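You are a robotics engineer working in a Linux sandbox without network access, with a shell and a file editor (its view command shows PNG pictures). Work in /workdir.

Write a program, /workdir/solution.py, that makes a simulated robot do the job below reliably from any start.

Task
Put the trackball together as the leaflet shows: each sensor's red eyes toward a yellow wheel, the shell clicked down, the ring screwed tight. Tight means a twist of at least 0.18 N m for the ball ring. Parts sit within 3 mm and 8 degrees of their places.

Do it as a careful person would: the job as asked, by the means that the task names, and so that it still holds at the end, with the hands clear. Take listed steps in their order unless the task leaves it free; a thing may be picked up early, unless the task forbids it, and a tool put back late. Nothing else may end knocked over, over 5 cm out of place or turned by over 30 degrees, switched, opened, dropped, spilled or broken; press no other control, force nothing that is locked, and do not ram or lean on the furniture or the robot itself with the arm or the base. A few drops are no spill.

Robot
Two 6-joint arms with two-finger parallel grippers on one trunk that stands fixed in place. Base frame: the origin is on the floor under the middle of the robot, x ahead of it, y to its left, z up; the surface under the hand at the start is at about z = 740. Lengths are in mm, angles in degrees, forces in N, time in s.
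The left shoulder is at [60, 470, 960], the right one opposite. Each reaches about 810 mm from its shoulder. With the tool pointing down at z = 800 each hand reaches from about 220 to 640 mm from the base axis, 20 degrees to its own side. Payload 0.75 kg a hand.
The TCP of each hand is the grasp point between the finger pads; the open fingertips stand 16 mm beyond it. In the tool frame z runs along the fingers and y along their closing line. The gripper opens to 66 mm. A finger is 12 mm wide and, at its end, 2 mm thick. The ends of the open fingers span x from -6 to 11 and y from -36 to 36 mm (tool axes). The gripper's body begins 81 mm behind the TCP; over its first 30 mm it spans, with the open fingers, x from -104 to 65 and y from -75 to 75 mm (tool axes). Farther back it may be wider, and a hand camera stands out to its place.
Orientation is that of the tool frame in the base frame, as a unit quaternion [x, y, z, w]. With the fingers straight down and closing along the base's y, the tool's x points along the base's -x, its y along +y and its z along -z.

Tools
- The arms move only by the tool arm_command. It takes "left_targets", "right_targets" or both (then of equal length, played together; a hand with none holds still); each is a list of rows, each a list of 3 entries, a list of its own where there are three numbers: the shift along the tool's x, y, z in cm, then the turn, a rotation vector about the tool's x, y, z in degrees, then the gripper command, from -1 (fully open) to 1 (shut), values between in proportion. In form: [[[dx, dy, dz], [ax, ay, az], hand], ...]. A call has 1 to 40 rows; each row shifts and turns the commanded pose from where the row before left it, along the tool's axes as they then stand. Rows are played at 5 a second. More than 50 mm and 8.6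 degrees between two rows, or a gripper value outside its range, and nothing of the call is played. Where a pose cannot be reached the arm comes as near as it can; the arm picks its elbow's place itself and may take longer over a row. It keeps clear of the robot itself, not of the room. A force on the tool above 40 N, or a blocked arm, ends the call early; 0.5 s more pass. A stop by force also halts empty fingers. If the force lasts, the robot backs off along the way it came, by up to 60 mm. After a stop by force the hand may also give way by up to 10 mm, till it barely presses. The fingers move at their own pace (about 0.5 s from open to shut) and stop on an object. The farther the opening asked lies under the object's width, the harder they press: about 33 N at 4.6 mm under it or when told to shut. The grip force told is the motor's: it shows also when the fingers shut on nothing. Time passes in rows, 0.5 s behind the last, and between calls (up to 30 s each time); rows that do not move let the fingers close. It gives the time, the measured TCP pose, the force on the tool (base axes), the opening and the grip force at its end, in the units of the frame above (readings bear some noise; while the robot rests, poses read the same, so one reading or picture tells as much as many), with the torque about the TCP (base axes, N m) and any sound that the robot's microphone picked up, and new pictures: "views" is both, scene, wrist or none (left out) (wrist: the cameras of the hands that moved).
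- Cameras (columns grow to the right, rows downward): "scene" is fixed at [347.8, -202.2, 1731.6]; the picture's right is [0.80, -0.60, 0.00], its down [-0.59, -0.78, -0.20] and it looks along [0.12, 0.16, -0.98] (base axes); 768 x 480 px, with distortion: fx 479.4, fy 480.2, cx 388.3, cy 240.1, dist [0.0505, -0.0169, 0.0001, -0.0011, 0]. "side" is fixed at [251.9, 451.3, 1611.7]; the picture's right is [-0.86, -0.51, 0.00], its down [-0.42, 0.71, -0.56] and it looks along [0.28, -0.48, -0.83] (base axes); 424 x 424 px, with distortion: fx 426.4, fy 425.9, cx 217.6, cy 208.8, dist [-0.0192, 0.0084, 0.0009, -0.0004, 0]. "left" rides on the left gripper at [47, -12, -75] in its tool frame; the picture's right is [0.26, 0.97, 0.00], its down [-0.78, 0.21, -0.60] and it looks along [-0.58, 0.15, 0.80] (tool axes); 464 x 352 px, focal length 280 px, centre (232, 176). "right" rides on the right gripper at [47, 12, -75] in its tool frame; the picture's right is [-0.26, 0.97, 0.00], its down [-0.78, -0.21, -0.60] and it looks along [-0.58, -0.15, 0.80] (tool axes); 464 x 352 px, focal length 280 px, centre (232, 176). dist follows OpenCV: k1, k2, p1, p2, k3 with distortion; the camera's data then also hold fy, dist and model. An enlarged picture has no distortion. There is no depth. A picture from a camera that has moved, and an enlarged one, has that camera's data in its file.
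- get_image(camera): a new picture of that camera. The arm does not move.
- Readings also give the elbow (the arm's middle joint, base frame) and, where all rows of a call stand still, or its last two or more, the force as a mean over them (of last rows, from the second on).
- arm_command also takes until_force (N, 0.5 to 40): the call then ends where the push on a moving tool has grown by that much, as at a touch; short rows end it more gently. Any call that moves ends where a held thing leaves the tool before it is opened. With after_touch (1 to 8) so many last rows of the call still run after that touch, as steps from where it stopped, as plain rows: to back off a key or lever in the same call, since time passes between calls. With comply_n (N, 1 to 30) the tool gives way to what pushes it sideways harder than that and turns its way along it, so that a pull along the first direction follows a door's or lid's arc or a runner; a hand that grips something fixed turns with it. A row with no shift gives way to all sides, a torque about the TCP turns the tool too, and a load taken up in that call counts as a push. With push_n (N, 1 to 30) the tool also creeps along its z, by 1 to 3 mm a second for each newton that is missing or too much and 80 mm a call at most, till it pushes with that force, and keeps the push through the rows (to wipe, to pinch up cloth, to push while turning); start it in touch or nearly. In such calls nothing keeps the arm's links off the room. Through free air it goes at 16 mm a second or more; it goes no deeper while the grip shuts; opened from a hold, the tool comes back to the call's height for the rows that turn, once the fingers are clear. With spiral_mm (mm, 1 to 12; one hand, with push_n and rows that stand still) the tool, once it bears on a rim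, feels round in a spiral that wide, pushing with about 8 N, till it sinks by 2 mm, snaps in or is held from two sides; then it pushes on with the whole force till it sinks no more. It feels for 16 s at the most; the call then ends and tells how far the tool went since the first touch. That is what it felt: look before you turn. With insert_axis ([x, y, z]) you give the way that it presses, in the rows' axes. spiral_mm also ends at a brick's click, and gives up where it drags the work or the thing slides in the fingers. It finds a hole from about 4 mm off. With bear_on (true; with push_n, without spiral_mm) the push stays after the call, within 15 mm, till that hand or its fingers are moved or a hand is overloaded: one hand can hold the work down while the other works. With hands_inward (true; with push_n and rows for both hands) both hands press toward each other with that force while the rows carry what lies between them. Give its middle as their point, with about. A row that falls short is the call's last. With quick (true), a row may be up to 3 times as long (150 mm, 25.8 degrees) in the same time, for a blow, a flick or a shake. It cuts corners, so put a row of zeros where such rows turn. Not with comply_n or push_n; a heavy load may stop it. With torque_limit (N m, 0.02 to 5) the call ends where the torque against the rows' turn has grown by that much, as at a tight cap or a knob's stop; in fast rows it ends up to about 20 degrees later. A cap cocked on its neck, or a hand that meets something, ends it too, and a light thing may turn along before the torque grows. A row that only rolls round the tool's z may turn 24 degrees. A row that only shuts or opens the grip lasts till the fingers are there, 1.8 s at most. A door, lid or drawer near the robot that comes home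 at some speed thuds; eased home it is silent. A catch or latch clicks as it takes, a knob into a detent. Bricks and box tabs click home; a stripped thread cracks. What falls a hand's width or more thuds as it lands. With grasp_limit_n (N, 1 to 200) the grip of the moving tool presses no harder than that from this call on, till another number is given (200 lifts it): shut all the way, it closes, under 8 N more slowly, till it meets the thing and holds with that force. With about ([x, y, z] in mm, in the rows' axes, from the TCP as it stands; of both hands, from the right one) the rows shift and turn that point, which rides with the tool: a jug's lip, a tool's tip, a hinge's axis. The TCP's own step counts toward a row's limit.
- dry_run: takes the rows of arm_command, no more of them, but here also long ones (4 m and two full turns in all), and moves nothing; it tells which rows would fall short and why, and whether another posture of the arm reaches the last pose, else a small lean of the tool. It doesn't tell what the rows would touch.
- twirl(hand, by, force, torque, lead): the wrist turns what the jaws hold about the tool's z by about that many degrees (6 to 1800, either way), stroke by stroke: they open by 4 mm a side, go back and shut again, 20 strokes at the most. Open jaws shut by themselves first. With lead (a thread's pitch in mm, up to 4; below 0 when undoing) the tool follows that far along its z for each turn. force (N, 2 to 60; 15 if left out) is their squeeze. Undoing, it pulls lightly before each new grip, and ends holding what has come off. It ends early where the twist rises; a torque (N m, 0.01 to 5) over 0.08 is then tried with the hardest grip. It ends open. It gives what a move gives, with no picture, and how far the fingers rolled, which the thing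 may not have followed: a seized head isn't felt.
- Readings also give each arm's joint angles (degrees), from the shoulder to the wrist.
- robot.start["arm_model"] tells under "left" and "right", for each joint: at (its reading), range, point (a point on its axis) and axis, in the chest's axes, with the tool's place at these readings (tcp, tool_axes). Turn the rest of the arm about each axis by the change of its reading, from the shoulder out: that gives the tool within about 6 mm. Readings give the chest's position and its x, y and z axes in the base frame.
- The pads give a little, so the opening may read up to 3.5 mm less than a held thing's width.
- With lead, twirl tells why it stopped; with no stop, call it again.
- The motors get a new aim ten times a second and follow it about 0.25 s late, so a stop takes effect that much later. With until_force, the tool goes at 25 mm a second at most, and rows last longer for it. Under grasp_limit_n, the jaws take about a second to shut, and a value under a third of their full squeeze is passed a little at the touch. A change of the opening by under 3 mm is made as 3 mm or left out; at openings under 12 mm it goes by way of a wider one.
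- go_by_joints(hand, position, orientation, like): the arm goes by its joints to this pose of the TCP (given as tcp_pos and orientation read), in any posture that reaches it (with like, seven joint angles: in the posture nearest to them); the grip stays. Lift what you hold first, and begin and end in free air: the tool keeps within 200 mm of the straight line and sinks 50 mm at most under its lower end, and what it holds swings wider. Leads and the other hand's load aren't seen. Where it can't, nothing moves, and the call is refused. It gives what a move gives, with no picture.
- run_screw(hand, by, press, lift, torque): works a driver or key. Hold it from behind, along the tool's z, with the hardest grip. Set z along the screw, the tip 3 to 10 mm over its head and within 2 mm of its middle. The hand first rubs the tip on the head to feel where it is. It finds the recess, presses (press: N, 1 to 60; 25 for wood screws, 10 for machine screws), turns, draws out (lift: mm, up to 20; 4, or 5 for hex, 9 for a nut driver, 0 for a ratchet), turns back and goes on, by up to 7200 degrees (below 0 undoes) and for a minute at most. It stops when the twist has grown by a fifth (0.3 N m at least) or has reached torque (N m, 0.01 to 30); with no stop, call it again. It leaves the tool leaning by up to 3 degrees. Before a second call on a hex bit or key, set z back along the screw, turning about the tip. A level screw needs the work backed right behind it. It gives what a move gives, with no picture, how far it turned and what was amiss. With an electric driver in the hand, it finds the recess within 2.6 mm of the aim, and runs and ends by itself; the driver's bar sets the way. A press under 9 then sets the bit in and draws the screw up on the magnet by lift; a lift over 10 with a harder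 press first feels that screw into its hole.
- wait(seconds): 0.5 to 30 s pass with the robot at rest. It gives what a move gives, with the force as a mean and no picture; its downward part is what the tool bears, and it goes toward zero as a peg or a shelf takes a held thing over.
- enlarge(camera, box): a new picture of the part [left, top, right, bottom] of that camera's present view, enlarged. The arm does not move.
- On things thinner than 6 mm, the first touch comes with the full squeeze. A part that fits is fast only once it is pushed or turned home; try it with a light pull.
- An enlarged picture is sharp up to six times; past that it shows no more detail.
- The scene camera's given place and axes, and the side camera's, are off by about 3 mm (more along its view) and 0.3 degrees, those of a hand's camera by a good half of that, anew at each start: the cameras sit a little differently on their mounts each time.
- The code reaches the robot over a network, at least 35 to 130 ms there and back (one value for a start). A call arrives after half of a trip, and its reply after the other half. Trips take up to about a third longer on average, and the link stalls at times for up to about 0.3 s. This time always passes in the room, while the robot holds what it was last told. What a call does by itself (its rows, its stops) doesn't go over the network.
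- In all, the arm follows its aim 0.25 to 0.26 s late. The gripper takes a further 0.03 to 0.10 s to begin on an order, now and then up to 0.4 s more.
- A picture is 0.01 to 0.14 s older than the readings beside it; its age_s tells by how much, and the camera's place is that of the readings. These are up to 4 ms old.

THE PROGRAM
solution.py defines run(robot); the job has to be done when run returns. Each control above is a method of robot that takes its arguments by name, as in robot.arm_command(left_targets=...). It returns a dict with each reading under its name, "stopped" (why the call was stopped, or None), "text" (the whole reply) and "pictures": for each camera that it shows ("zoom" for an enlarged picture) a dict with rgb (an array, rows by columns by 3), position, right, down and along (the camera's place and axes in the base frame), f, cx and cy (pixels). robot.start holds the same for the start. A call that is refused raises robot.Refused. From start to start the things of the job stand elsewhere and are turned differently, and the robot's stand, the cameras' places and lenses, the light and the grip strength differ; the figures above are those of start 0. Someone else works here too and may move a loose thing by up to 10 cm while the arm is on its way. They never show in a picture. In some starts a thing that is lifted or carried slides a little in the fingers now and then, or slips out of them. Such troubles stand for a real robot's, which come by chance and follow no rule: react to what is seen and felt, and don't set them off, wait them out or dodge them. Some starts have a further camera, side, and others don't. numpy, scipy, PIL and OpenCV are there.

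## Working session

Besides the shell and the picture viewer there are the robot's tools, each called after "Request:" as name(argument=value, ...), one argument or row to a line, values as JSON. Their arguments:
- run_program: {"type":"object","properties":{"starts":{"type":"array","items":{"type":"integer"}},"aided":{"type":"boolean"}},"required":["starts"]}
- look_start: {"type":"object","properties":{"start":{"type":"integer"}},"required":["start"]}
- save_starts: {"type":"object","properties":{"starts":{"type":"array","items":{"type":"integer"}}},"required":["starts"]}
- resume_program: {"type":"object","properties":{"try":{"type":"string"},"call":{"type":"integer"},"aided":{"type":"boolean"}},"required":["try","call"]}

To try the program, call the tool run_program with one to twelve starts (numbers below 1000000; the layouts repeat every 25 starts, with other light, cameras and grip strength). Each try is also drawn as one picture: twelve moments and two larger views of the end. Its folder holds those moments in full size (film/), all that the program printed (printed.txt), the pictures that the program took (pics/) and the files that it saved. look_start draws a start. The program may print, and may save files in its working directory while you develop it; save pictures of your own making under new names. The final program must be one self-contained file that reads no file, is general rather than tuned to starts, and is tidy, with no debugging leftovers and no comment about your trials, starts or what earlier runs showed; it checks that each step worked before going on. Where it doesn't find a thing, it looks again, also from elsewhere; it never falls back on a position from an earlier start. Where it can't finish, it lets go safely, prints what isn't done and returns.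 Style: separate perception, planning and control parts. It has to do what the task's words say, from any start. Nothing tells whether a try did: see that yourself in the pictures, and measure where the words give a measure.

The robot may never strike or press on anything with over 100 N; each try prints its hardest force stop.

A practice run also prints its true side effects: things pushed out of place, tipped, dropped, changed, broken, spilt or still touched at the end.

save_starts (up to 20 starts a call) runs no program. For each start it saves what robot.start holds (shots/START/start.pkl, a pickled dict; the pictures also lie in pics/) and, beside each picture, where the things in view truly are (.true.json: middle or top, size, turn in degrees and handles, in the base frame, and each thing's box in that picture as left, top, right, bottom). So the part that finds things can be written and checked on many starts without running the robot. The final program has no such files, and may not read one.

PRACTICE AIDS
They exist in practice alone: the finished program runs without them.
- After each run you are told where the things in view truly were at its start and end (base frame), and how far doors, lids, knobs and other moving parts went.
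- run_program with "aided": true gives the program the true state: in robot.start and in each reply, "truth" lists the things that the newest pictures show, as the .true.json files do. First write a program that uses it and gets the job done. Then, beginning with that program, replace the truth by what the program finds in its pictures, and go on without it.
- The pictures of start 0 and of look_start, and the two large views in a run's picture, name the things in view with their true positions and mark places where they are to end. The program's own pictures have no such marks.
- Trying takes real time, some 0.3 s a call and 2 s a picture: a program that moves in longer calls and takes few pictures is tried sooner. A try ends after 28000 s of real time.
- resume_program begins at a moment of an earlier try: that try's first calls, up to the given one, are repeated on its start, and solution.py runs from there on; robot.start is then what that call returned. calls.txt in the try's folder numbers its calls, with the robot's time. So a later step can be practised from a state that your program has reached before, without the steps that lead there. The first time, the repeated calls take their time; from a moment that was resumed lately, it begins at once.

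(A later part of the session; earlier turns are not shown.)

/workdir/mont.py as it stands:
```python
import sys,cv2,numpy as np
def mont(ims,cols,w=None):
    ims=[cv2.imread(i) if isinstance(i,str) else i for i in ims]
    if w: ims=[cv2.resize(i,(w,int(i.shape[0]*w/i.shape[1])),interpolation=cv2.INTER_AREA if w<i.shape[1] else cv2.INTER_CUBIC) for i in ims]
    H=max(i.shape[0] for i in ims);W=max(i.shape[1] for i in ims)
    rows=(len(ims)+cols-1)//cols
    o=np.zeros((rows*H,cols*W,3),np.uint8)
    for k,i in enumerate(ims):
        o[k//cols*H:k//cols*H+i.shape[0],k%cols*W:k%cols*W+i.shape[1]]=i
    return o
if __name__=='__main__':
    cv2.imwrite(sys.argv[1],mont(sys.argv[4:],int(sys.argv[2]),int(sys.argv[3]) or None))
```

```bash
cd /workdir; cat src/40_chain* src/45_room* src/60_arm*
```

```text
# ----------------------------------------------------------------------------- planning: the arm's kinematics

JOINTS = [0, 1, 3, 4, 5, 6]
WRIST_REACH = 592.0


class Chain:
    """Kinematics of one arm up to the point between its fingertips, with joint angles in degrees."""

    def __init__(self, model, chest):
        self.rest = np.array(model["at"], float)[JOINTS]
        self.limits = np.array(model["range"], float)[JOINTS]
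        self.points = apply(chest, np.array(model["point"], float)[JOINTS])
        self.axes = unit(np.array(model["axis"], float)[JOINTS]) @ chest[:3, :3].T
        self.tool = chest @ pose(model["tcp"], Rotation.from_matrix(np.array(model["tool_axes"]).T).as_matrix()) @ TIP

    def links(self, joints):
        """The tool's pose, and each joint's point and axis."""
        rotation, shift, points, axes = np.eye(3), np.zeros(3), [], []
        for point, axis, change in zip(self.points, self.axes, joints - self.rest):
            points.append(rotation @ point + shift)
            axes.append(rotation @ axis)
            rotation = rotation @ turn(axis * change)
            shift = points[-1] - rotation @ point
        return pose(shift, rotation) @ self.tool, np.array(points), np.array(axes)

    def forward(self, joints):
        return self.links(joints)[0]

    def jacobian(self, joints):
        """The tool's pose, and its shift (mm) and turn (degrees) per degree of each joint."""
        tool, points, axes = self.links(joints)
        return tool, np.r_[np.radians(np.cross(axes, tool[:3, 3] - points)).T, axes.T]

    def inverse(self, target, joints):
        """Joint angles near the given ones that reach the target, or None."""
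        joints = np.array(joints, float)
        for _ in range(25):
            tool, jacobian = self.jacobian(joints)
            error = np.r_[target[:3, 3] - tool[:3, 3], turn_of(target[:3, :3] @ tool[:3, :3].T)]
            if np.abs(error).max() < 0.002:
                return joints
            step = np.linalg.solve(jacobian.T @ jacobian + 1e-5 * np.eye(6), jacobian.T @ error)
            joints += step / max(1.0, np.abs(step).max() / 25)
        return None

    def reach(self, target):
        """Joint angles, elbow up and well within the limits, that reach the target, or None."""
        wrist = apply(target, apply(inv(self.tool), self.points[4])) - self.points[1]
        if np.linalg.norm(wrist) > WRIST_REACH:
            return None
        seed = np.array([-heading(wrist), 35.0, 75.0, 0.0, 60.0, 0.0])
        rest = self.forward(seed)[:3, :3].T @ target[:3, :3]
        seed[5] = np.sign(self.axes[5] @ self.tool[:3, 2]) * heading(rest[:2, 0] + [rest[1, 1], -rest[0, 1]])
        joints = self.inverse(target, seed)
        if joints is None:
            return None
        joints[5] = wrap(joints[5])
        roomy = (joints > self.limits[:, 0] + 7).all() and (joints < self.limits[:, 1] - 7).all()
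        return joints if roomy and joints[4] > 12 and abs(joints[3]) < 85 else None

    def leaning(self, target):
        """The target, leaned away from the shoulder no more than it takes to reach it, or None."""
        across = unit(np.cross(target[:3, 3] - self.points[1], Z))
        for lean in range(0, 61, 3):
            hand = pose(target[:3, 3], turn(across * lean) @ target[:3, :3])
            if self.reach(hand) is not None:
                return hand
        return None
# ----------------------------------------------------------------------------- planning: room for the hand

DECK = Shape([block((-200, 170), (-650, 650), (0, 815), INK, False)])


class Thing:
    def __init__(self, name, shape, frame):
        self.name, self.shape, self.frame = name, shape, frame

    @property
    def body(self):
        return self.shape, self.frame

    @property
    def place(self):
        return self.frame[:3, 3]


def grid(xs, ys, z, spacing):
    xs, ys = (np.linspace(a, b, int(abs(b - a) / spacing) + 2) for a, b in (xs, ys))
    return np.array([(x, y, z) for x in xs for y in ys])


def finger_points():
    """Points over one finger whose gripping face lies at y = 0."""
    rings = []
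    for height in np.r_[0:24:2.0, 24:81:7.0]:
        xs, ys = (-5 - 0.37 * height, 5 + 0.2 * height), (0.09 * height, 2 + 0.445 * height)
        ring = grid(xs, ys, -height, 2.5 if height < 24 else 8.0)
        rings.append(ring[np.isin(ring[:, 0], xs) | np.isin(ring[:, 1], ys)])
    return np.concatenate(rings)


FINGER_POINTS = finger_points()
BODY_POINTS = np.concatenate([grid((-107, 63), (-75, 75), z, 15.0) for z in (-99, -129)] + [grid((25, 85), (-45, 45), -82, 15.0)])


def room(hand, opening, bodies, reach=25.0):
    """How far the fingers, and how far the gripper's body, keep from the table and from the bodies."""
    side = FINGER_POINTS + Y * opening / 2
    return [distance(apply(hand, points), bodies, reach) for points in (np.r_[side, side * [1, -1, 1]], BODY_POINTS)]


def distance(points, bodies, reach=25.0):
    least = min(reach, points[:, 2].min() - TABLE)
    for shape, frame in bodies:
        local = apply(inv(frame), points)
        local = local[((local > shape.corners.min(0) - least) & (local < shape.corners.max(0) + least)).all(1)]
        if len(local):
            least = min(least, shape.clearance(local).min())
        if least < 0:
            break
    return least


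def backed(hand, by):
    return hand @ pose(-Z * by)
# ----------------------------------------------------------------------------- control: one arm

SLACK = np.array([0.31, 0.66, 0.42, 0.07, 0.08, 0.23])
AIM_SCATTER = np.array([0.11, 0.16, 0.23, 0.13, 0.22, 0.19])
STIFFNESS = np.radians([45.0, 150.0, 170.0, 10.0, 37.0, 10.0]) * 1000
ZERO_SPREAD = np.array([0.7, 0.7, 1.0, 1.5, 2.0, 2.0])
ZERO_DRIFT = np.array([0.1, 0.15, 0.15, 0.3, 0.3, 0.3])
FULL_OPENING = 66.0
FOLLOW_LOG = []  #dev


class Setback(Exception):
    """A step did not go as planned; the job looks again and retries."""


class Arm:
    """Moves the point between the fingertips, making up for the joints' friction, sag and zero errors."""

    def __init__(self, robot, side):
        start = robot.start
        self.robot, self.side, self.sign = robot, side, 1 if side == "left" else -1
        chest = pose(start["chest position"], Rotation.from_matrix(np.array(start["chest axes"]).T).as_matrix())
        self.chain = Chain(start["arm_model"][side], chest)
        self.zero_error, self.zero_spread = np.zeros(6), np.diag(ZERO_SPREAD ** 2)
        self.sag, self.sag_spread = np.array([0.0, 0.32, -0.55, 0.0, -0.08, 0.0]), np.square([0.03, 0.15, 0.15, 0.04, 0.05, 0.05])
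        self.take(start)
        self.aim, self.learnt_at = self.chain.forward(self.joints), self.joints
        self.asked = FULL_OPENING
        lens = apply(inv(self.aim), start["pictures"][side]["position"])
        self.mount = pose(lens, turn(Z * -15 * self.sign) @ turn(Y * -36.65) @ turn(Z * 90))

    def take(self, reply):
        def read(name):
            return np.array(reply[f"{self.side}_{name}"], float)

        reading = pose(read("tcp_pos"), Rotation.from_quat(read("orientation")).as_matrix()) @ TIP
        rough = read("joint angles")[JOINTS]
        exact = self.chain.inverse(reading, rough)
        self.joints = rough if exact is None else exact
        self.opening, self.force = float(read("gripper_width")), read("ft_force")
        self.reply = reply
        if 'heard' in reply['text'] or 'ound' in reply['text']: print('   SOUND', [l for l in reply['text'].splitlines() if 'heard' in l or 'ound' in l][:2])  #dev

    @property
    def hand(self):
        return self.chain.forward(self.joints + self.zero_error)

    def learn_errors(self, seen, known, doubt):
        """Revise the joints' zero errors by a thing seen at one pose and known, within doubt, to be at another.

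        Returns the seen pose as the revised hand has it.
        """
        held = inv(self.hand) @ seen
        drift = ZERO_DRIFT * min(1.0, 0.15 + np.abs(self.joints - self.learnt_at).max() / 40)
        self.zero_spread += np.diag(drift ** 2)
        _, points, axes = self.chain.links(self.joints + self.zero_error)
        effect = np.r_[np.radians(np.cross(axes, seen[:3, 3] - points)).T, axes.T]
        miss = np.r_[known[:3, 3] - seen[:3, 3], turn_of(known[:3, :3] @ seen[:3, :3].T)]
        gain = self.zero_spread @ effect.T @ np.linalg.inv(effect @ self.zero_spread @ effect.T + np.diag(np.square(doubt)))
        self.zero_error = self.zero_error + gain @ miss
        self.zero_spread -= gain @ effect @ self.zero_spread
        self.learnt_at = self.joints
        return self.hand @ held

    def rest(self, seconds=0.5):
        self.take(self.robot.wait(seconds=seconds))

    def play(self, aims, **options):
        """Send aims as rows, rounded as the robot rounds them."""
        rows, grip = [], float(np.clip(1 - 2 * self.asked / FULL_OPENING, -1, 1))
        for aim in aims:
            distance, twist = gap(self.aim @ inv(TIP), aim @ inv(TIP))
            for left in range(int(max(distance / 45, twist / 8.3)) + 1, 0, -1):
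                change = TIP @ inv(self.aim) @ blend(self.aim, aim, 1 / left) @ inv(TIP)
                shift, spin = change[:3, 3].round(1), turn_of(change[:3, :3]).round(1)
                self.aim = self.aim @ inv(TIP) @ pose(shift, turn(spin)) @ TIP
                rows.append([(shift / 10).round(2).tolist(), spin.tolist(), grip])
        for first in range(0, len(rows), 40):
            self.take(self.robot.arm_command(**{f"{self.side}_targets": rows[first:first + 40]}, **options))
            if self.reply["stopped"]:
                self.forget_aim()
                raise Setback(f"the {self.side} arm was stopped: {self.reply['stopped']}")

    def forget_aim(self):
        self.aim, self.lost = self.chain.forward(self.joints), True

    def aim_for(self, readings, lead=0.0):
        """The aim that holds the joints at these readings, with a lead of so many degrees."""
        tool, points, _ = self.chain.links(readings)
        lever = np.linalg.norm((apply(tool, -110 * Z) - points[1])[:2])
        return self.chain.forward(readings + self.sag + lead - 0.00315 * lever * np.eye(6)[1])

    def jump(self, target):
        """Go by the robot's own joint move, which also makes the aim known again."""
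        joints = self.chain.reach(target)
        self.aim = self.aim_for(joints - self.zero_error)
        tcp = self.aim @ inv(TIP)
        self.take(self.robot.go_by_joints(hand=self.side, position=tcp[:3, 3].tolist(), like=np.insert(joints, 2, 0.0).tolist(),
                                          orientation=Rotation.from_matrix(tcp[:3, :3]).as_quat().tolist()))
        self.lost = False

    def follow(self, *legs):
        """Run through legs of true joint angles, each joint leading by its slack in the way that it goes."""
        here, aims = self.joints, []
        for leg in legs:
            readings = np.array(leg) - self.zero_error
            ways = np.clip(np.diff(np.r_[[here], readings], axis=0) * len(leg) / 0.06, -1, 1)
            aims += [self.aim_for(q, way * SLACK) for q, way in zip([here, *readings], [ways[0], *ways])]
            self.sag_spread += (AIM_SCATTER / 3) ** 2 * min(1.0, 0.1 + np.abs(readings[-1] - here).max() / 40)
            here = readings[-1]
        before = self.joints  #dev
        self.play(aims + aims[-1:])
        FOLLOW_LOG.append(dict(side=self.side, before=before, want=here, got=self.joints, sag=self.sag.copy(), way=ways[-1], aim=self.chain.inverse(self.aim, self.joints), J=self.chain.jacobian(self.joints)[1], links=self.chain.links(self.joints), legs=len(legs)))  #dev
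        return here - self.joints, np.abs(ways[-1]) > 0.9

    def follow_freely(self, *legs):
        """Follow legs through free air, and learn the joints' sag from where they end."""
        short, moved = self.follow(*legs)
        gain = moved * self.sag_spread / (self.sag_spread + AIM_SCATTER ** 2)
        self.sag += gain * np.clip(short, -1.0, 1.0)
        self.sag_spread *= 1 - gain

    def line(self, start, end, step):
        """True joint angles along a straight line, easing in and out."""
        distance, twist = gap(start, end)
        count = int(max(distance / step, twist / 4)) + 1
        shares = (np.arange(count) + 1) / count
        leg = [self.joints + self.zero_error]
        for share in shares + 0.5 * np.sin(2 * np.pi * shares) / (-2 * np.pi):
            leg.append(self.chain.inverse(blend(start, end, share), leg[-1]))
            if leg[-1] is None:
                raise Setback(f"the {self.side} arm cannot reach")
        return leg[1:]

    def glide(self, target, step=6.0):
        self.follow_freely(self.line(self.hand, target, step))

    def swing(self, target):
        """Go by the joints, at a height between those of both ends."""
        start, end = self.joints + self.zero_error, self.chain.reach(target)
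        if end is None:
            raise Setback(f"the {self.side} arm cannot reach")
        count = int(max(gap(self.hand, target)[0] / 26, np.abs(end - start)[:5].max() / 4, gap(self.hand, target)[1] / 4.7, abs(end - start)[5] / 8)) + 2
        shares = (np.arange(count) + 1) / count
        leg = []
        for share in shares + 0.7 * np.sin(2 * np.pi * shares) / (-2 * np.pi):
            joints = start + (end - start) * share
            hand = self.chain.forward(joints)
            hand[2, 3] = self.hand[2, 3] + (target[2, 3] - self.hand[2, 3]) * share
            level = self.chain.inverse(hand, joints)
            leg.append(joints if level is None else level)
        self.follow_freely(leg)

    def settle(self, target, within=0.5, tries=8):
        """Come down onto the target until the hand is that near to it sideways; returns whether it is."""
        for _ in range(tries):
            above = shifted(target, 2 * Z)
            if self.hand[2, 3] > above[2, 3]:
                self.follow_freely(self.line(self.hand, target, 3.0))
            else:
                self.follow_freely(self.line(self.hand, above, 3.0), self.line(above, target, 3.0))
            miss = self.hand[:3, 3] - target[:3, 3]
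            if np.abs(miss[:2]).max() < within and abs(miss[2]) < within + 0.8:
                return True
        return False

    def nudge(self, shift, step=1.5):
        """Shift the aim without turning it, which the arm does most truly."""
        count = int(np.ceil(np.linalg.norm(shift) / step))
        self.play([shifted(self.aim, shift * (k + 1) / count) for k in range(count)])

    def lean(self, hand, force, rows=4):
        """Aim so far beyond the given pose that the soft joints press with this force there."""
        joints = self.chain.inverse(hand, self.joints + self.zero_error)
        lead = self.chain.jacobian(joints)[1][:3].T @ force * np.degrees(1) / STIFFNESS
        aim = self.aim_for(joints - self.zero_error, lead + SLACK * np.clip(lead / 0.1, -1, 1))
        self.play([blend(self.aim, aim, min(1.0, (k + 1) / rows)) for k in range(rows + 1)])

    def grip(self, opening, **options):
        self.asked = opening
        self.play([self.aim] * 3, **options)
```

```bash
cd /workdir; cat dev.py lab.py sv.py td.py
```

```text
# dev helper: exec the source parts into one namespace
import glob,pickle,sys,json,os
def load(skip=()):
    ns={}
    for f in sorted(glob.glob('/workdir/src/*.py')):
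        if os.path.basename(f) in skip: continue
        exec(compile(open(f).read(),f,'exec'),ns)
    return ns
globals().update(load())
np.set_printoptions(suppress=True,precision=2,linewidth=200)
from mont import mont
def draw(view,items,others=(),k=2,gain=1.0,img=None):
    im=view.rgb[...,::-1] if img is None else img
    if gain!=1: im=(255*(im/255.)**(1/gain)).astype(np.uint8)
    im=cv2.resize(im,None,fx=k,fy=k,interpolation=cv2.INTER_CUBIC)
    for shape,frame in items:
        o=Outline(view,shape,frame,others,most=3000)
        if len(o.index)==0: continue
        o.search(frame,3); m,_=o.misses(frame)
        for p,mm,st in zip(o.pixels,m,o.step):
            c=(0,255,0) if abs(mm)<1 else (0,0,255)
            cv2.circle(im,tuple(int(x) for x in np.round(((p+.5)*k-.5)*16)),12,c,-1,cv2.LINE_AA,4)
    return im
def refine(make,params,free,groups,rounds=(5,3,3,2),fixed_pose=False,spacing=0.7,slack=(20,20,20,10,10,10),most=1500):
    """groups: list of dict(views, frame, others); fits free params of make(params)->solids"""
    P=dict(params)
    for reach in rounds:
        sh=Shape(make(P),spacing)
        # derivative of sample points by nearest corners
        D=[]
        for n in free:
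            Q=dict(P); Q[n]+=1e-3; s2=make(Q); d=[]
            for a,b in zip(sh.solids,s2):
                if not a.trace: continue
                dc=(b.corners-a.corners)/1e-3
                for e0,e1 in a.ends:
                    i0=np.abs(a.corners-e0).sum(1).argmin(); i1=np.abs(a.corners-e1).sum(1).argmin()
                    c=max(1,int(np.linalg.norm(e1-e0)/spacing)); t=((np.arange(c)+.5)/c)[:,None]
                    d.append(dc[i0]*(1-t)+dc[i1]*t)
            D.append(np.concatenate(d))
        D=np.array(D); x=np.zeros(len(free))
        for g in groups:
            g['o']=[o for o in (Outline(v,sh,g['frame'],g.get('others',()),most) for v in g['views']) if len(o.index)>5]
            for o in g['o']: o.search(g['frame'],reach)
        N=len(free)+6*len(groups)
        for width in np.geomspace(1.3*reach,max(.45*reach,1.2),8):
            H=np.eye(N)*0.05; b=np.zeros(N); tot=[]
            H[:len(free),:len(free)]+=np.eye(len(free))*1.0
            for gi,g in enumerate(groups):
                sl=np.r_[np.arange(len(free)),len(free)+6*gi+np.arange(6)]
                H[sl[-6:],sl[-6:]]+=4/np.square(np.array(g.get('slack',slack),float))
                for o in g['o']:
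                    pts=o.points+np.einsum('k,knj->nj',x,D[:,o.index])
                    m,st=o.misses(g['frame'],pts)
                    w=o.weight*np.minimum(st/.12,1)*np.maximum(1-(m/width)**2,0)**2
                    Jp=o.jacobian(g['frame']); Jx=np.einsum('nj,knj->nk',Jp[:,:3]@g['frame'][:3,:3],D[:,o.index])
                    Jm=np.c_[Jx,Jp]; H[np.ix_(sl,sl)]+=Jm.T@(Jm*w[:,None]); b[sl]-=Jm.T@(w*m); tot.append(np.abs(m)<1)
            s=np.linalg.solve(H,b); x+=s[:len(free)]
            for gi,g in enumerate(groups):
                d=s[len(free)+6*gi:][:6]; g['frame']=pose(g['frame'][:3,3]+d[:3],turn(d[3:])@g['frame'][:3,:3])
        for n,v in zip(free,x): P[n]+=v
        print('reach',reach,'inl',np.concatenate(tot).mean().round(3))
    sd=np.sqrt(np.diag(np.linalg.inv(H)))
    print(', '.join('%s=%.2f(%.2f)'%(n,P[n],e) for n,e in zip(free,sd)))
    return P
from dev import *
import time
SHAPES={'trackball base':BASE,'encoder roller':ENCODER,'sensor board':SENSOR,'idler roller':IDLER,'trackball shell':SHELL,'ball ring':RING,'tracker ball':BALL,'shell holder':SHELL_HOLDER,'roller holder':ROLLER_HOLDER}
DROP={'trackball base':12,'trackball shell':16,'ball ring':5,'shell holder':14,'roller holder':14}
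def truth_things(reply):
    out=[]
    for t in reply['truth'] if isinstance(reply['truth'],list) else reply['truth']['things']:
        if t['name'] in SHAPES or t['name']=='tracker ball':
            c=np.array(t['centre'],float); c[2]-=DROP.get(t['name'],0)
            out.append(Thing(t['name'],SHAPES.get(t['name']),flat(*c,t['yaw'])))
    return out
N=[0]
def note(tag,view,items=(),others=(),k=1.5):
    N[0]+=1
    cv2.imwrite('dbg_%02d_%s.jpg'%(N[0],tag),draw(view,items,others,k=k,gain=1.3))
    pickle.dump((view.picture,view.frame,[f for s,f in items]),open('dbg_%02d_%s.pkl'%(N[0],tag),'wb'))
def fmt(F): return '[%.1f %.1f %.1f | %.1f %.1f yaw %.1f]'%(*F[:3,3],*np.degrees(np.arcsin(F[2,:2])),heading(F[:3,0]))
def rel(A,B):
    D=inv(A)@B; return '(%.2f %.2f %.2f | %.1f %.1f %.1f)'%(*D[:3,3],*turn_of(D[:3,:3]))
class Proxy:
    def __init__(s,robot,start): s._r=robot; s.start=start; s.n=0; s.Refused=robot.Refused
    def __getattr__(s,k):
        f=getattr(s._r,k)
        def g(**kw): s.n+=1; return f(**kw)
        return g
def save_ckpt(name,robot,arms,extra):
    robot.wait(seconds=0.5)
    pickle.dump((robot.start,robot.n,[{k:v for k,v in a.__dict__.items() if k not in('robot','chain')} for a in arms],extra),open(f'/workdir/ckpt_{name}.pkl','wb')); print('CKPT',name,'call',robot.n)
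def load_ckpt(name,robot):
    start,n,ds,extra=pickle.load(open(f'/workdir/ckpt_{name}.pkl','rb')); robot=Proxy(robot,start); robot.n=n; arms=[]
    for d in ds: a=Arm(robot,d['side']); a.__dict__.update(d); arms.append(a)
    return robot,arms,extra
from lab import *
def load_sv(s):
    d=pickle.load(open(glob.glob(f'/workdir/runs/03[012]_start{s}/survey.pkl')[0],'rb'))
    T=json.load(open(f'/workdir/shots/{s}/pics/000_scene.true.json'))['things']
    T=list(d['truth'])
    for f in glob.glob(f'/workdir/shots/{s}/pics/*.true.json'):
        T+=[t for t in json.load(open(f))['things'] if not any(t['name']==u['name'] and np.allclose(t['centre'],u['centre'],atol=3) for u in T)]
    return [View(p) for p in d['tiles']],T,d['whole']
if __name__=='__main__':
    ims=[]
    for s in range(25):
        m=Map(load_sv(s)[0]); im=np.ascontiguousarray(m.rgb[::-1,::-1,::-1]).astype(np.uint8); cv2.putText(im,str(s),(10,530),0,2,(0,0,255),4); ims.append(im)
    cv2.imwrite('v/a.png',mont(ims,4,440))
from sv import *
import collections
INV={v:k for k,v in SHAPES.items()}; INV[LEAFLET]='trackball leaflet'
R=collections.defaultdict(list); ims=[]
for s in range(25):
    V,T,W=load_sv(s); m=Map(V); t0=time.time(); F=things_on(m); dt=time.time()-t0
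    im=np.ascontiguousarray(np.clip(np.exp(m.tones)*172-12,0,255).astype(np.uint8)[...,::-1])
    b=[t for t in T if t['name']=='trackball base'][0]; e=[f for f in F if f.shape is BASE][0].place[:2]-b['centre'][:2]
    for f in F:
        c=apply(f.frame,f.shape.corners); cv2.polylines(im,[cv2.convexHull((c[:,1::-1]-(-520,176)).round().astype(np.int32))],True,(0,0,255),2)
        tt=[t for t in T if t['name']==INV[f.shape]]
        if f.shape is LEAFLET: R['leaflet'].append('%d:%.2f'%(s,f.score)); continue
        t=min(tt,key=lambda t:np.hypot(*(t['centre'][:2]-f.place[:2]))); d=np.hypot(*(t['centre'][:2]+e-f.place[:2])); dy=wrap(heading(f.frame[:3,0])-t['yaw'])
        if f.shape in(BALL,RING): dy=0
        if f.shape is IDLER: dy=wrap(2*dy)/2
        R[f.name].append('%d:%.2f'%(s,f.score)+('!' if d>20 else '(%.0f,%.0f)'%(d,dy) if d>5 or abs(dy)>4 else ''))
    ims.append(np.ascontiguousarray(im[::-1,::-1]))
print(dt)
for k,v in R.items(): print(k,len(v),' '.join(v))
cv2.imwrite('v/a.png',mont(ims,5,380))
```

```bash
cd /workdir; cat exp3.py; echo ------; cat exp5.py
```

```text
from lab import *
def upright(frame):
    side = unit(np.cross(Z, frame[:3, 0]))
    return pose(frame[:3, 3], np.array([frame[:3, 0], side, np.cross(frame[:3, 0], side)]).T)
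def see_base(arm,base,first,tag='base',oth=()):
    view=hand_view(arm,apply(base.frame,BASE.corners),25 if first else 5)
    oth=own_fingers(arm)+list(oth)
    fit=find_shape(view,BASE,base.frame,oth,radius=28 if first else 8,spins=(-4,0,4) if first else (0,),swing=first)
    note(tag,view,[(BASE,fit.frame)],oth)
    level=base.frame if first else flat(*fit.frame[:2,3],TABLE,heading(fit.frame[:3,0]))
    print(tag,'%.2f'%fit.score,rel(base.frame,fit.frame),end=' ')
    base.frame=arm.learn_errors(fit.frame,level,(4,4,.6,.25,.25,.6) if first else (99,99,.6,.25,.25,99)); print(fmt(base.frame),arm.zero_error)
def see(arm,t,radius,tag,oth=(),spins=(0,),slack=(20,20,20,10,10,10)):
    view=hand_view(arm,apply(t.frame,t.shape.corners),radius+4); oth=own_fingers(arm)+list(oth)
    fit=find_shape(view,t.shape,t.frame,oth,radius=radius,spins=spins,slack=slack)
    note(tag,view,[(t.shape,fit.frame)],oth); print(tag,'%.2f'%fit.score,fit.count,rel(t.frame,fit.frame),'sd',fit.spread[:3]); t.frame=fit.frame
def move_base(L,base,bodies,goal):
    best=None
    for seat,xs in [(IDLER_SEAT,(16.3,-16.3))]+[(s,(24.8,)) for s in ENCODER_SEATS]:
        for x,flip,tilt in itertools.product(xs,(0,180),range(0,50,5)):
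            g=seat@pose((x,0,-6),turn(Z*flip)@turn(Y*-tilt)@DOWN)
            h=base.frame@g
            if L.chain.reach(h) is None or L.chain.reach(shifted(h,50*Z)) is None: continue
            f,b=room(h,26,bodies+[base.body])
            if f<1.5 or b<10: continue
            c=tilt+np.linalg.norm(g[:2,3])*.3
            if best is None or c<best[0]: best=(c,g,tilt,f,b)
    c,g,tilt,f,b=best
    L.grip(26)
    L.swing(L.chain.leaning(shifted(base.frame@g,80*Z))); see_base(L,base,True)
    L.glide(shifted(base.frame@g,20*Z)); see_base(L,base,False)
    L.glide(base.frame@g,3); L.grip(0); print('width',L.opening)
    hold=inv(L.hand)@base.frame
    goal=shifted(base.frame,[goal[0,3]-base.place[0],goal[1,3]-base.place[1],0]); H=L.hand
    L.follow(L.line(L.hand,goal@inv(hold),5)); print('drag',rel(goal@inv(hold),L.hand),L.force); L.lean(L.hand,0*Z)
    base.frame=flat(*(L.hand@hold)[:2,3],TABLE,heading((L.hand@hold)[:3,0])); L.grip(26); L.glide(shifted(L.hand,50*Z)); see_base(L,base,False)
def grasps(t):
    if t.shape is SENSOR:
        for flip,pitch,roll in itertools.product((0,180),(0,-8,8,-16,16,-24,24),(0,-6,6)):
            yield abs(pitch)+abs(roll)+flip/100,pose(rotation=turn(X*roll)),pose((0,0,5),turn(Y*pitch)@turn(Z*flip)@DOWN)@pose(Z*4)
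        return
    middle=4.75 if t.shape is ENCODER else 0
    for flip,pitch,roll,depth,al in itertools.product((0,180),(0,-10,10,-20,20),(0,-10,10,-20,20),(4,3),(0,-5,5)):
        yield abs(pitch)+abs(roll)+(4.5-depth)*8+abs(al),pose(rotation=turn(X*roll)),pose((middle+al,0,0),turn(Y*pitch)@turn(Z*flip)@DOWN)@pose(Z*depth)
def fit_part(L,t,seat,base,bodies,fitted,off=(0,0,0)):
    sensor=t.shape is SENSOR; width=24 if sensor else 12; tag=t.name[:3]
    up=(lambda F:F) if sensor else upright
    inbase=lambda:[base.body]+[(s,base.frame@f) for s,f in fitted]
    for c,r,g in sorted(grasps(t),key=lambda x:x[0]):
        h=up(t.frame)@r@g; p=base.frame@seat@g
        if any(L.chain.reach(x) is None for x in (h,shifted(h,40*Z),p,shifted(p,40*Z))): continue
        a,b=room(h,width+9,bodies+inbase()),room(p,width+6,bodies+inbase())
        if min(a[0],b[0])>1 and min(a[1],b[1])>10: break
    else: print('no grasp'); return
    print('==',t.name,'cost',c,np.round(a+b,1))
    L.grip(width+9)
    G=lambda:up(t.frame)@r@g
    L.swing(L.chain.leaning(shifted(G(),70*Z))); L.glide(shifted(G(),35*Z)); see(L,t,15,tag+'1',bodies,spins=(-6,0,6))
    L.glide(shifted(G(),14*Z),4); see(L,t,4,tag+'2',bodies)
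    L.glide(G(),2); print(' at',rel(G(),L.hand)); t.frame=up(t.frame)@r; L.grip(0); print(' width',L.opening,L.reply['left_grip_force'])
    hold=inv(L.hand)@t.frame; hold[1,3]=0
    L.glide(shifted(L.hand,40*Z),3); t.frame=L.hand@hold; see(L,t,4,tag+'h',slack=(5,5,5,5,5,5)); hold=inv(L.hand)@t.frame; print(' hold',rel(inv(g),hold))
    L.glide(L.chain.leaning(shifted(L.hand,30*Z)))
    def P(up_by):
        S=base.frame@seat@pose(off); H=S@inv(hold)
        if not sensor: H=S@pose(rotation=turn(X*-np.degrees(np.arcsin((inv(S)@H)[2,1])*np.sign((inv(S)@H)[1,1]))))@inv(hold)
        return shifted(H,Z*up_by)
    L.swing(P(60)); L.glide(P(25)); see_base(L,base,False,tag+'b1',[(t.shape,L.hand@hold)]+inbase()[1:])
    L.glide(P(14),3); t.frame=L.hand@hold; see(L,t,3,tag+'h2',slack=(5,5,5,5,5,5)); hold=inv(L.hand)@t.frame
    see_base(L,base,False,tag+'b2',[(t.shape,L.hand@hold)]+inbase()[1:])
    ok=L.settle(P(10.5),tries=12); print(' settled',ok,rel(base.frame@seat,L.hand@hold))
    for i in range(5):
        L.nudge(-3*Z,.6); print('   ',rel(base.frame@seat,L.hand@hold),L.force)
    t.frame=L.hand@hold; see(L,t,3,tag+'h3',slack=(5,5,5,5,5,5))
    L.grip(width+6); L.glide(shifted(L.hand,30*Z),3); fitted.append((t.shape,seat))
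    see_base(L,base,False,tag+'b3',inbase()[1:]); t.frame=base.frame@seat; see(L,t,5,tag+'end',[base.body]); L.glide(shifted(L.hand,40*Z))
def run(robot):
    robot=Proxy(robot,robot.start)
    L=Arm(robot,'left'); R=Arm(robot,'right')
    R.swing(pose([250,-450,980],DOWN)); 
    calibrate_mount(L)
    L.swing(pose([250,450,980],DOWN))
    T=truth_things(robot.get_image(camera='scene')); base=[t for t in T if t.shape is BASE][0]
    T=[t for t in T if t.shape not in (None,BASE,ROLLER_HOLDER)]+[Thing('rh',ROLLER_HOLDER,flat(548,220,740,-93))]
    move_base(L,base,[t.body for t in T],flat(275,20,TABLE,-130))
    fitted=[]
    for shape,seat in [(ENCODER,ENCODER_SEATS[0]),(ENCODER,ENCODER_SEATS[1]),(IDLER,IDLER_SEAT),(SENSOR,SENSOR_SEATS[0]),(SENSOR,SENSOR_SEATS[1])]:
        t=[t for t in T if t.shape is shape][0]; T.remove(t)
        if shape is ENCODER and t.place[2]<750: t.frame=t.frame@pose(rotation=turn(Y*6))
        fit_part(L,t,seat,base,[x.body for x in T],fitted)
    L.swing(pose([250,450,980],DOWN))
    save_ckpt('a',robot,[L,R],base.frame)
------
from exp3 import *
def side(robot,tag,p,m=30,cam='side'):
    v=View(robot.start['pictures'][cam]); pic=enlarged(robot,cam,v,np.array(p),m); note(tag,View(pic),k=1)
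def run(robot):
    robot,(L,R),B=load_ckpt('a',robot); base=Thing('base',BASE,B)
    fitted=[(ENCODER,s) for s in ENCODER_SEATS]+[(SENSOR,s) for s in SENSOR_SEATS]
    fit_part(L,Thing('idler',IDLER,flat(518,233,756,-75)),IDLER_SEAT,base,[(ROLLER_HOLDER,flat(548,220,740,-93))],fitted)
    L.swing(pose([250,450,980],DOWN))
    print('mount',calibrate_mount(R)); R.grip(58)
    base.frame=flat(302,25,740,-168); inb=lambda:[(s,base.frame@f) for s,f in fitted]
    shell=Thing('shell',SHELL,pose((497,-147,766),turn(Z*-15))@pose((0,0,-16)))
    for phi in (90,270,0,180):
        g=pose((0,NECK,28.1),turn(Z*phi)@DOWN)@pose(rotation=turn(Z*0))
        if R.chain.reach(shifted(shell.frame@g,30*Z)) is not None and R.chain.reach(shifted(base.frame@SHELL_SEAT@g,50*Z)) is not None: break
    print('phi',phi)
    R.swing(shifted(base.frame@SHELL_SEAT@g,60*Z)); see_base(R,base,True,'rb1',inb()); R.glide(shifted(base.frame@SHELL_SEAT@g,20*Z)); see_base(R,base,False,'rb2',inb())
    R.glide(shifted(R.hand,40*Z)); R.swing(R.chain.leaning(shifted(shell.frame@g,70*Z)))
    save_ckpt('b',robot,[L,R],(base.frame,g))
    see(R,shell,20,'sh1',spins=(-4,0,4)); print(fmt(shell.frame))
    R.glide(shifted(shell.frame@g,25*Z)); see(R,shell,5,'sh2'); print(fmt(shell.frame))
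    R.glide(shifted(shell.frame@g,8*Z),4); see(R,shell,3,'sh3')
    R.glide(shell.frame@g,2); print('at',rel(shell.frame@g,R.hand),R.force); R.grip(0); print('width',R.opening); hold=inv(R.hand)@shell.frame
    R.glide(shifted(R.hand,50*Z),4); shell.frame=R.hand@hold; see(R,shell,4,'shh'); hold=inv(R.hand)@shell.frame; print('hold',rel(inv(g),hold),R.force)
    P=lambda u:shifted(base.frame@SHELL_SEAT@inv(hold),u*Z)
    R.swing(P(55)); R.glide(P(34)); shell.frame=R.hand@hold; see(R,shell,3,'shh2'); hold=inv(R.hand)@shell.frame
    R.glide(P(12),3); print(R.settle(P(7),tries=10),rel(base.frame@SHELL_SEAT,R.hand@hold))
    side(robot,'side1',apply(base.frame,BASE.corners),20)
    for i in range(4):
        R.nudge(-3*Z,.6); print('   ',rel(base.frame@SHELL_SEAT,R.hand@hold),R.force)
    for F in (5,10,15,20,25):
        R.lean(R.hand,-F*Z); print('  F',F,rel(base.frame@SHELL_SEAT,R.hand@hold),R.force)
    print(R.reply['text'][:1500])
    R.lean(R.hand,0*Z); R.grip(58); R.glide(shifted(R.hand,40*Z)); shell.frame=base.frame@SHELL_SEAT; see(R,shell,5,'shend')
    side(robot,'side2',apply(base.frame,BASE.corners),20)
    save_ckpt('c',robot,[L,R],(base.frame,g))
```

```bash
cd /workdir; cat exp9.py; echo ------; cat exp10.py; echo -----; cat exp11.py; cat mont.py; cat runs/037*/printed.txt | tail -40
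```

```text
from exp5 import *
def run(robot):
    robot,(L,R),(B,g)=load_ckpt('b',robot); base=Thing('base',BASE,B)
    R.sag=np.array([0.0, 0.32, -0.55, 0.0, -0.08, 0.0])
    R.jump(shifted(R.hand,10*Z))
    shell=Thing('shell',SHELL,pose((497,-147,766),turn(Z*-15))@pose((0,0,-16)))
    see(R,shell,20,'sh1',spins=(-4,0,4))
    R.glide(shifted(shell.frame@g,15*Z)); see(R,shell,5,'sh2')
    print(R.settle(shifted(shell.frame@g,6*Z),within=.9)); R.glide(shell.frame@g,2); print('at',rel(shell.frame@g,R.hand),R.force); R.grip(0); print('width',R.opening); hold=inv(R.hand)@shell.frame
    R.glide(shifted(R.hand,50*Z),4)
    P=lambda u:shifted(base.frame@SHELL_SEAT@inv(hold),u*Z)
    R.swing(P(55)); R.glide(P(34)); shell.frame=R.hand@hold; see(R,shell,5,'shh2'); hold=inv(R.hand)@shell.frame
    R.glide(P(12),3); print(R.settle(P(7),tries=10),rel(base.frame@SHELL_SEAT,R.hand@hold))
    R.nudge(-9*Z,.6); H=R.hand
    for F in range(6,24,2):
        R.lean(H,-F*Z,2); print('  F',F,rel(base.frame@SHELL_SEAT,R.hand@hold),R.force)
        if 'snap' in R.reply['text']: break
    R.lean(R.hand,0*Z); R.grip(58); R.glide(shifted(R.hand,40*Z)); shell.frame=base.frame@SHELL_SEAT; see(R,shell,5,'shend')
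    ball=Thing('ball',BALL,pose((544,-283,773))); G=lambda:pose(ball.place,turn(Z*0)@DOWN)@pose(Z*3)
    R.glide(shifted(R.hand,30*Z)); R.swing(shifted(G(),70*Z)); see(R,ball,15,'ball1',slack=(20,20,20,.1,.1,.1)); R.glide(shifted(G(),25*Z)); see(R,ball,4,'ball2',slack=(20,20,20,.1,.1,.1))
    R.glide(G(),3); print('at',rel(G(),R.hand)); R.grip(0); print('width',R.opening); hold=inv(R.hand)@ball.frame
    R.glide(shifted(R.hand,45*Z),4); ball.frame=R.hand@hold; see(R,ball,3,'ballh',slack=(20,20,20,.1,.1,.1)); c=apply(inv(R.hand),ball.place); print('ball in hand',c)
    Q=lambda u:pose(apply(base.frame,(0,NECK,40+u))-DOWN@(c*[1,1,0]),DOWN)
    R.swing(Q(40)); see(R,shell,6,'shb',[(BALL,R.hand@hold)]); base.frame=shell.frame@inv(SHELL_SEAT); R.glide(Q(18)); print(R.settle(Q(8),within=.8)); R.glide(Q(1.5),2); print('at',rel(Q(0),R.hand),R.force)
    side(robot,'sideb',apply(base.frame,BASE.corners),20)
    R.grip(46); R.glide(shifted(R.hand,30*Z)); ball.frame=base.frame@BALL_SEAT; see(R,shell,4,'shc',[ball.body]);  ball.frame=shell.frame@inv(SHELL_SEAT)@BALL_SEAT; see(R,ball,8,'ballend',[shell.body],slack=(20,20,20,.1,.1,.1))
    R.grip(66); R.glide(shifted(R.hand,30*Z))
    ring=Thing('ring',RING,pose((454,-308,753),turn(turn(Z*-102)@Y*19))@pose((0,0,-5)))
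    R.swing(pose(ring.place+75*Z,DOWN)); see(R,ring,15,'ring1',slack=(20,20,20,20,20,20))
    def G():
        n=ring.frame[:3,2]; y=unit(np.cross(n,Z)); y*=np.sign(y[1]) or 1
        return pose(apply(ring.frame,(0,0,2.5)),np.array([np.cross(y,-n),y,-n]).T)@pose((2.3,0,0))
    R.glide(shifted(G(),30*Z)); see(R,ring,4,'ring2'); R.glide(shifted(G(),14*Z)); see(R,ring,4,'ring3'); print(fmt(ring.frame),room(G(),66,[(SHELL_HOLDER,flat(524,-205,740,-102))]))
    R.glide(G(),2); print('at',rel(G(),R.hand),R.force); R.grip(0); print('width',R.opening); hold=inv(R.hand)@ring.frame
    R.glide(shifted(R.hand,60*Z),4); ring.frame=R.hand@hold; see(R,ring,4,'ringh'); hold=inv(R.hand)@ring.frame; print('hold',fmt(hold))
    def Q(u):
        c=apply(base.frame,(0,NECK,40+u)); Rr=turn_between(DOWN@hold[:3,2],Z)@DOWN
        return pose(c-Rr@hold[:3,3],Rr)
    ball.frame=base.frame@BALL_SEAT
    R.swing(Q(45)); R.glide(Q(16)); see(R,shell,5,'shr',[(RING,R.hand@hold),ball.body]); base.frame=shell.frame@inv(SHELL_SEAT)
    save_ckpt('c',robot,[L,R],(base.frame,hold))
    print(R.settle(Q(3),tries=10),rel(Q(0),R.hand))
    for i in range(5):
        R.nudge(-2.4*Z,.6); print('   ',rel(Q(0),R.hand),R.force)
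    ring.frame=R.hand@hold; see(R,ring,3,'ringp',[ball.body,shell.body]); print('ring in base',rel(base.frame,ring.frame))
    side(robot,'side2',apply(base.frame,BASE.corners),20)
    save_ckpt('d',robot,[L,R],(base.frame,hold))
------
from exp5 import *
def run(robot):
    robot,(L,R),(B,hold)=load_ckpt('d',robot); base=Thing('base',BASE,B)
    def st(tag,im=False):
        T=robot.get_image(camera='right')['truth'] if im else []
        print(tag,'t%.0f'%R.reply['time_s'],np.round(apply(inv(base.frame@pose((0,NECK,0))),apply(R.hand,(-2.3,0,0))),2),R.force,R.reply['right_wrist_torque'],R.opening,R.joints[5].round(2),R.chain.inverse(R.aim,R.joints)[5].round(2),[ (t['centre'][2],t['yaw']) for t in T if t['name'] in ('ball ring','trackball shell')],[l for l in R.reply['text'].splitlines() if 'heard' in l or 'stopped' in l])
    def roll(deg,step,**o):
        n=int(np.ceil(abs(deg)/step)); d=round(deg/n,1); g=float(np.clip(1-2*R.asked/66,-1,1))
        R.take(robot.arm_command(right_targets=[[[0,0,0],[0,0,d],g]]*n,**o)); R.aim=R.aim@inv(TIP)@pose(rotation=turn(Z*d*n))@TIP
        return R.reply['stopped']
    R.lean(R.hand,-3*Z); roll(90,8)
    for k in range(2):
        R.lean(R.hand,0*Z); R.grip(64); roll(-160-R.joints[5],24); R.grip(0); R.lean(R.hand,-3*Z); st('shut')
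        if k==0: roll(320,8); st('roll',1)
    roll(100,8); st('roll',1)
    save_ckpt('e',robot,[L,R],(base.frame,hold))
    for i in range(25):
        roll(2,1); st('fine',i%4==0)
        if R.reply['right_wrist_torque'][2]>0.42: break
    st('top',1)
    for i in range(12):
        roll(-1,1); st('undo',i%3==2)
-----
from exp5 import *
def run(robot):
    robot,(L,R),(B,hold)=load_ckpt('e',robot); base=Thing('base',BASE,B)
    def st(tag,im=False):
        T=robot.get_image(camera='right')['truth'] if im else []
        print(tag,R.force[2],R.reply['right_wrist_torque'][2],R.joints[5].round(1),[ (t['centre'][2],t['yaw']) for t in T if t['name'] in ('ball ring','trackball shell')],[l for l in R.reply['text'].splitlines() if 'heard' in l or 'stopped' in l])
    def roll(deg,step,**o):
        n=int(np.ceil(abs(deg)/step)); d=round(deg/n,1); g=float(np.clip(1-2*R.asked/66,-1,1))
        R.take(robot.arm_command(right_targets=[[[0,0,0],[0,0,d],g]]*n,**o)); R.aim=R.aim@inv(TIP)@pose(rotation=turn(Z*d*n))@TIP
        return R.reply['stopped']
    for i in range(12):
        roll(8,2); st('fine',True)
import sys,cv2,numpy as np
def mont(ims,cols,w=None):
    ims=[cv2.imread(i) if isinstance(i,str) else i for i in ims]
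    if w: ims=[cv2.resize(i,(w,int(i.shape[0]*w/i.shape[1])),interpolation=cv2.INTER_AREA if w<i.shape[1] else cv2.INTER_CUBIC) for i in ims]
    H=max(i.shape[0] for i in ims);W=max(i.shape[1] for i in ims)
    rows=(len(ims)+cols-1)//cols
    o=np.zeros((rows*H,cols*W,3),np.uint8)
    for k,i in enumerate(ims):
        o[k//cols*H:k//cols*H+i.shape[0],k%cols*W:k%cols*W+i.shape[1]]=i
    return o
if __name__=='__main__':
    cv2.imwrite(sys.argv[1],mont(sys.argv[4:],int(sys.argv[2]),int(sys.argv[3]) or None))
fine 6.6 0.17 -52.5 [(764.0, -168.0), (780.0, -73.0)] []
fine 5.4 0.27 -44.5 [(764.0, -168.0), (780.0, -81.0)] []
fine 8.6 0.38 -37.0 [(764.0, -168.0), (780.0, -88.0)] []
fine 6.5 0.43 -29.3 [(764.0, -168.0), (780.0, -96.0)] []
fine 12.3 1.06 -22.1 [(764.0, -169.0), (780.0, -97.0)] []
fine 12.1 0.87 -13.9 [(764.0, -169.0), (780.0, -97.0)] []
   SOUND ['heard: pop']
fine 15.3 0.45 -5.3 [(764.0, -169.0), (780.0, -97.0)] ['heard: pop']
fine 13.4 0.49 2.8 [(764.0, -169.0), (780.0, -98.0)] []
fine 13.5 0.75 10.4 [(764.0, -171.0), (780.0, -99.0)] []
fine 16.7 0.58 18.9 [(764.0, -171.0), (780.0, -99.0)] []
fine 13.4 1.16 25.9 [(764.0, -174.0), (780.0, -102.0)] []
   SOUND ['heard: snap']
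fine 9.1 0.32 35.0 [(764.0, 179.0), (780.0, -109.0)] ['heard: snap']
```

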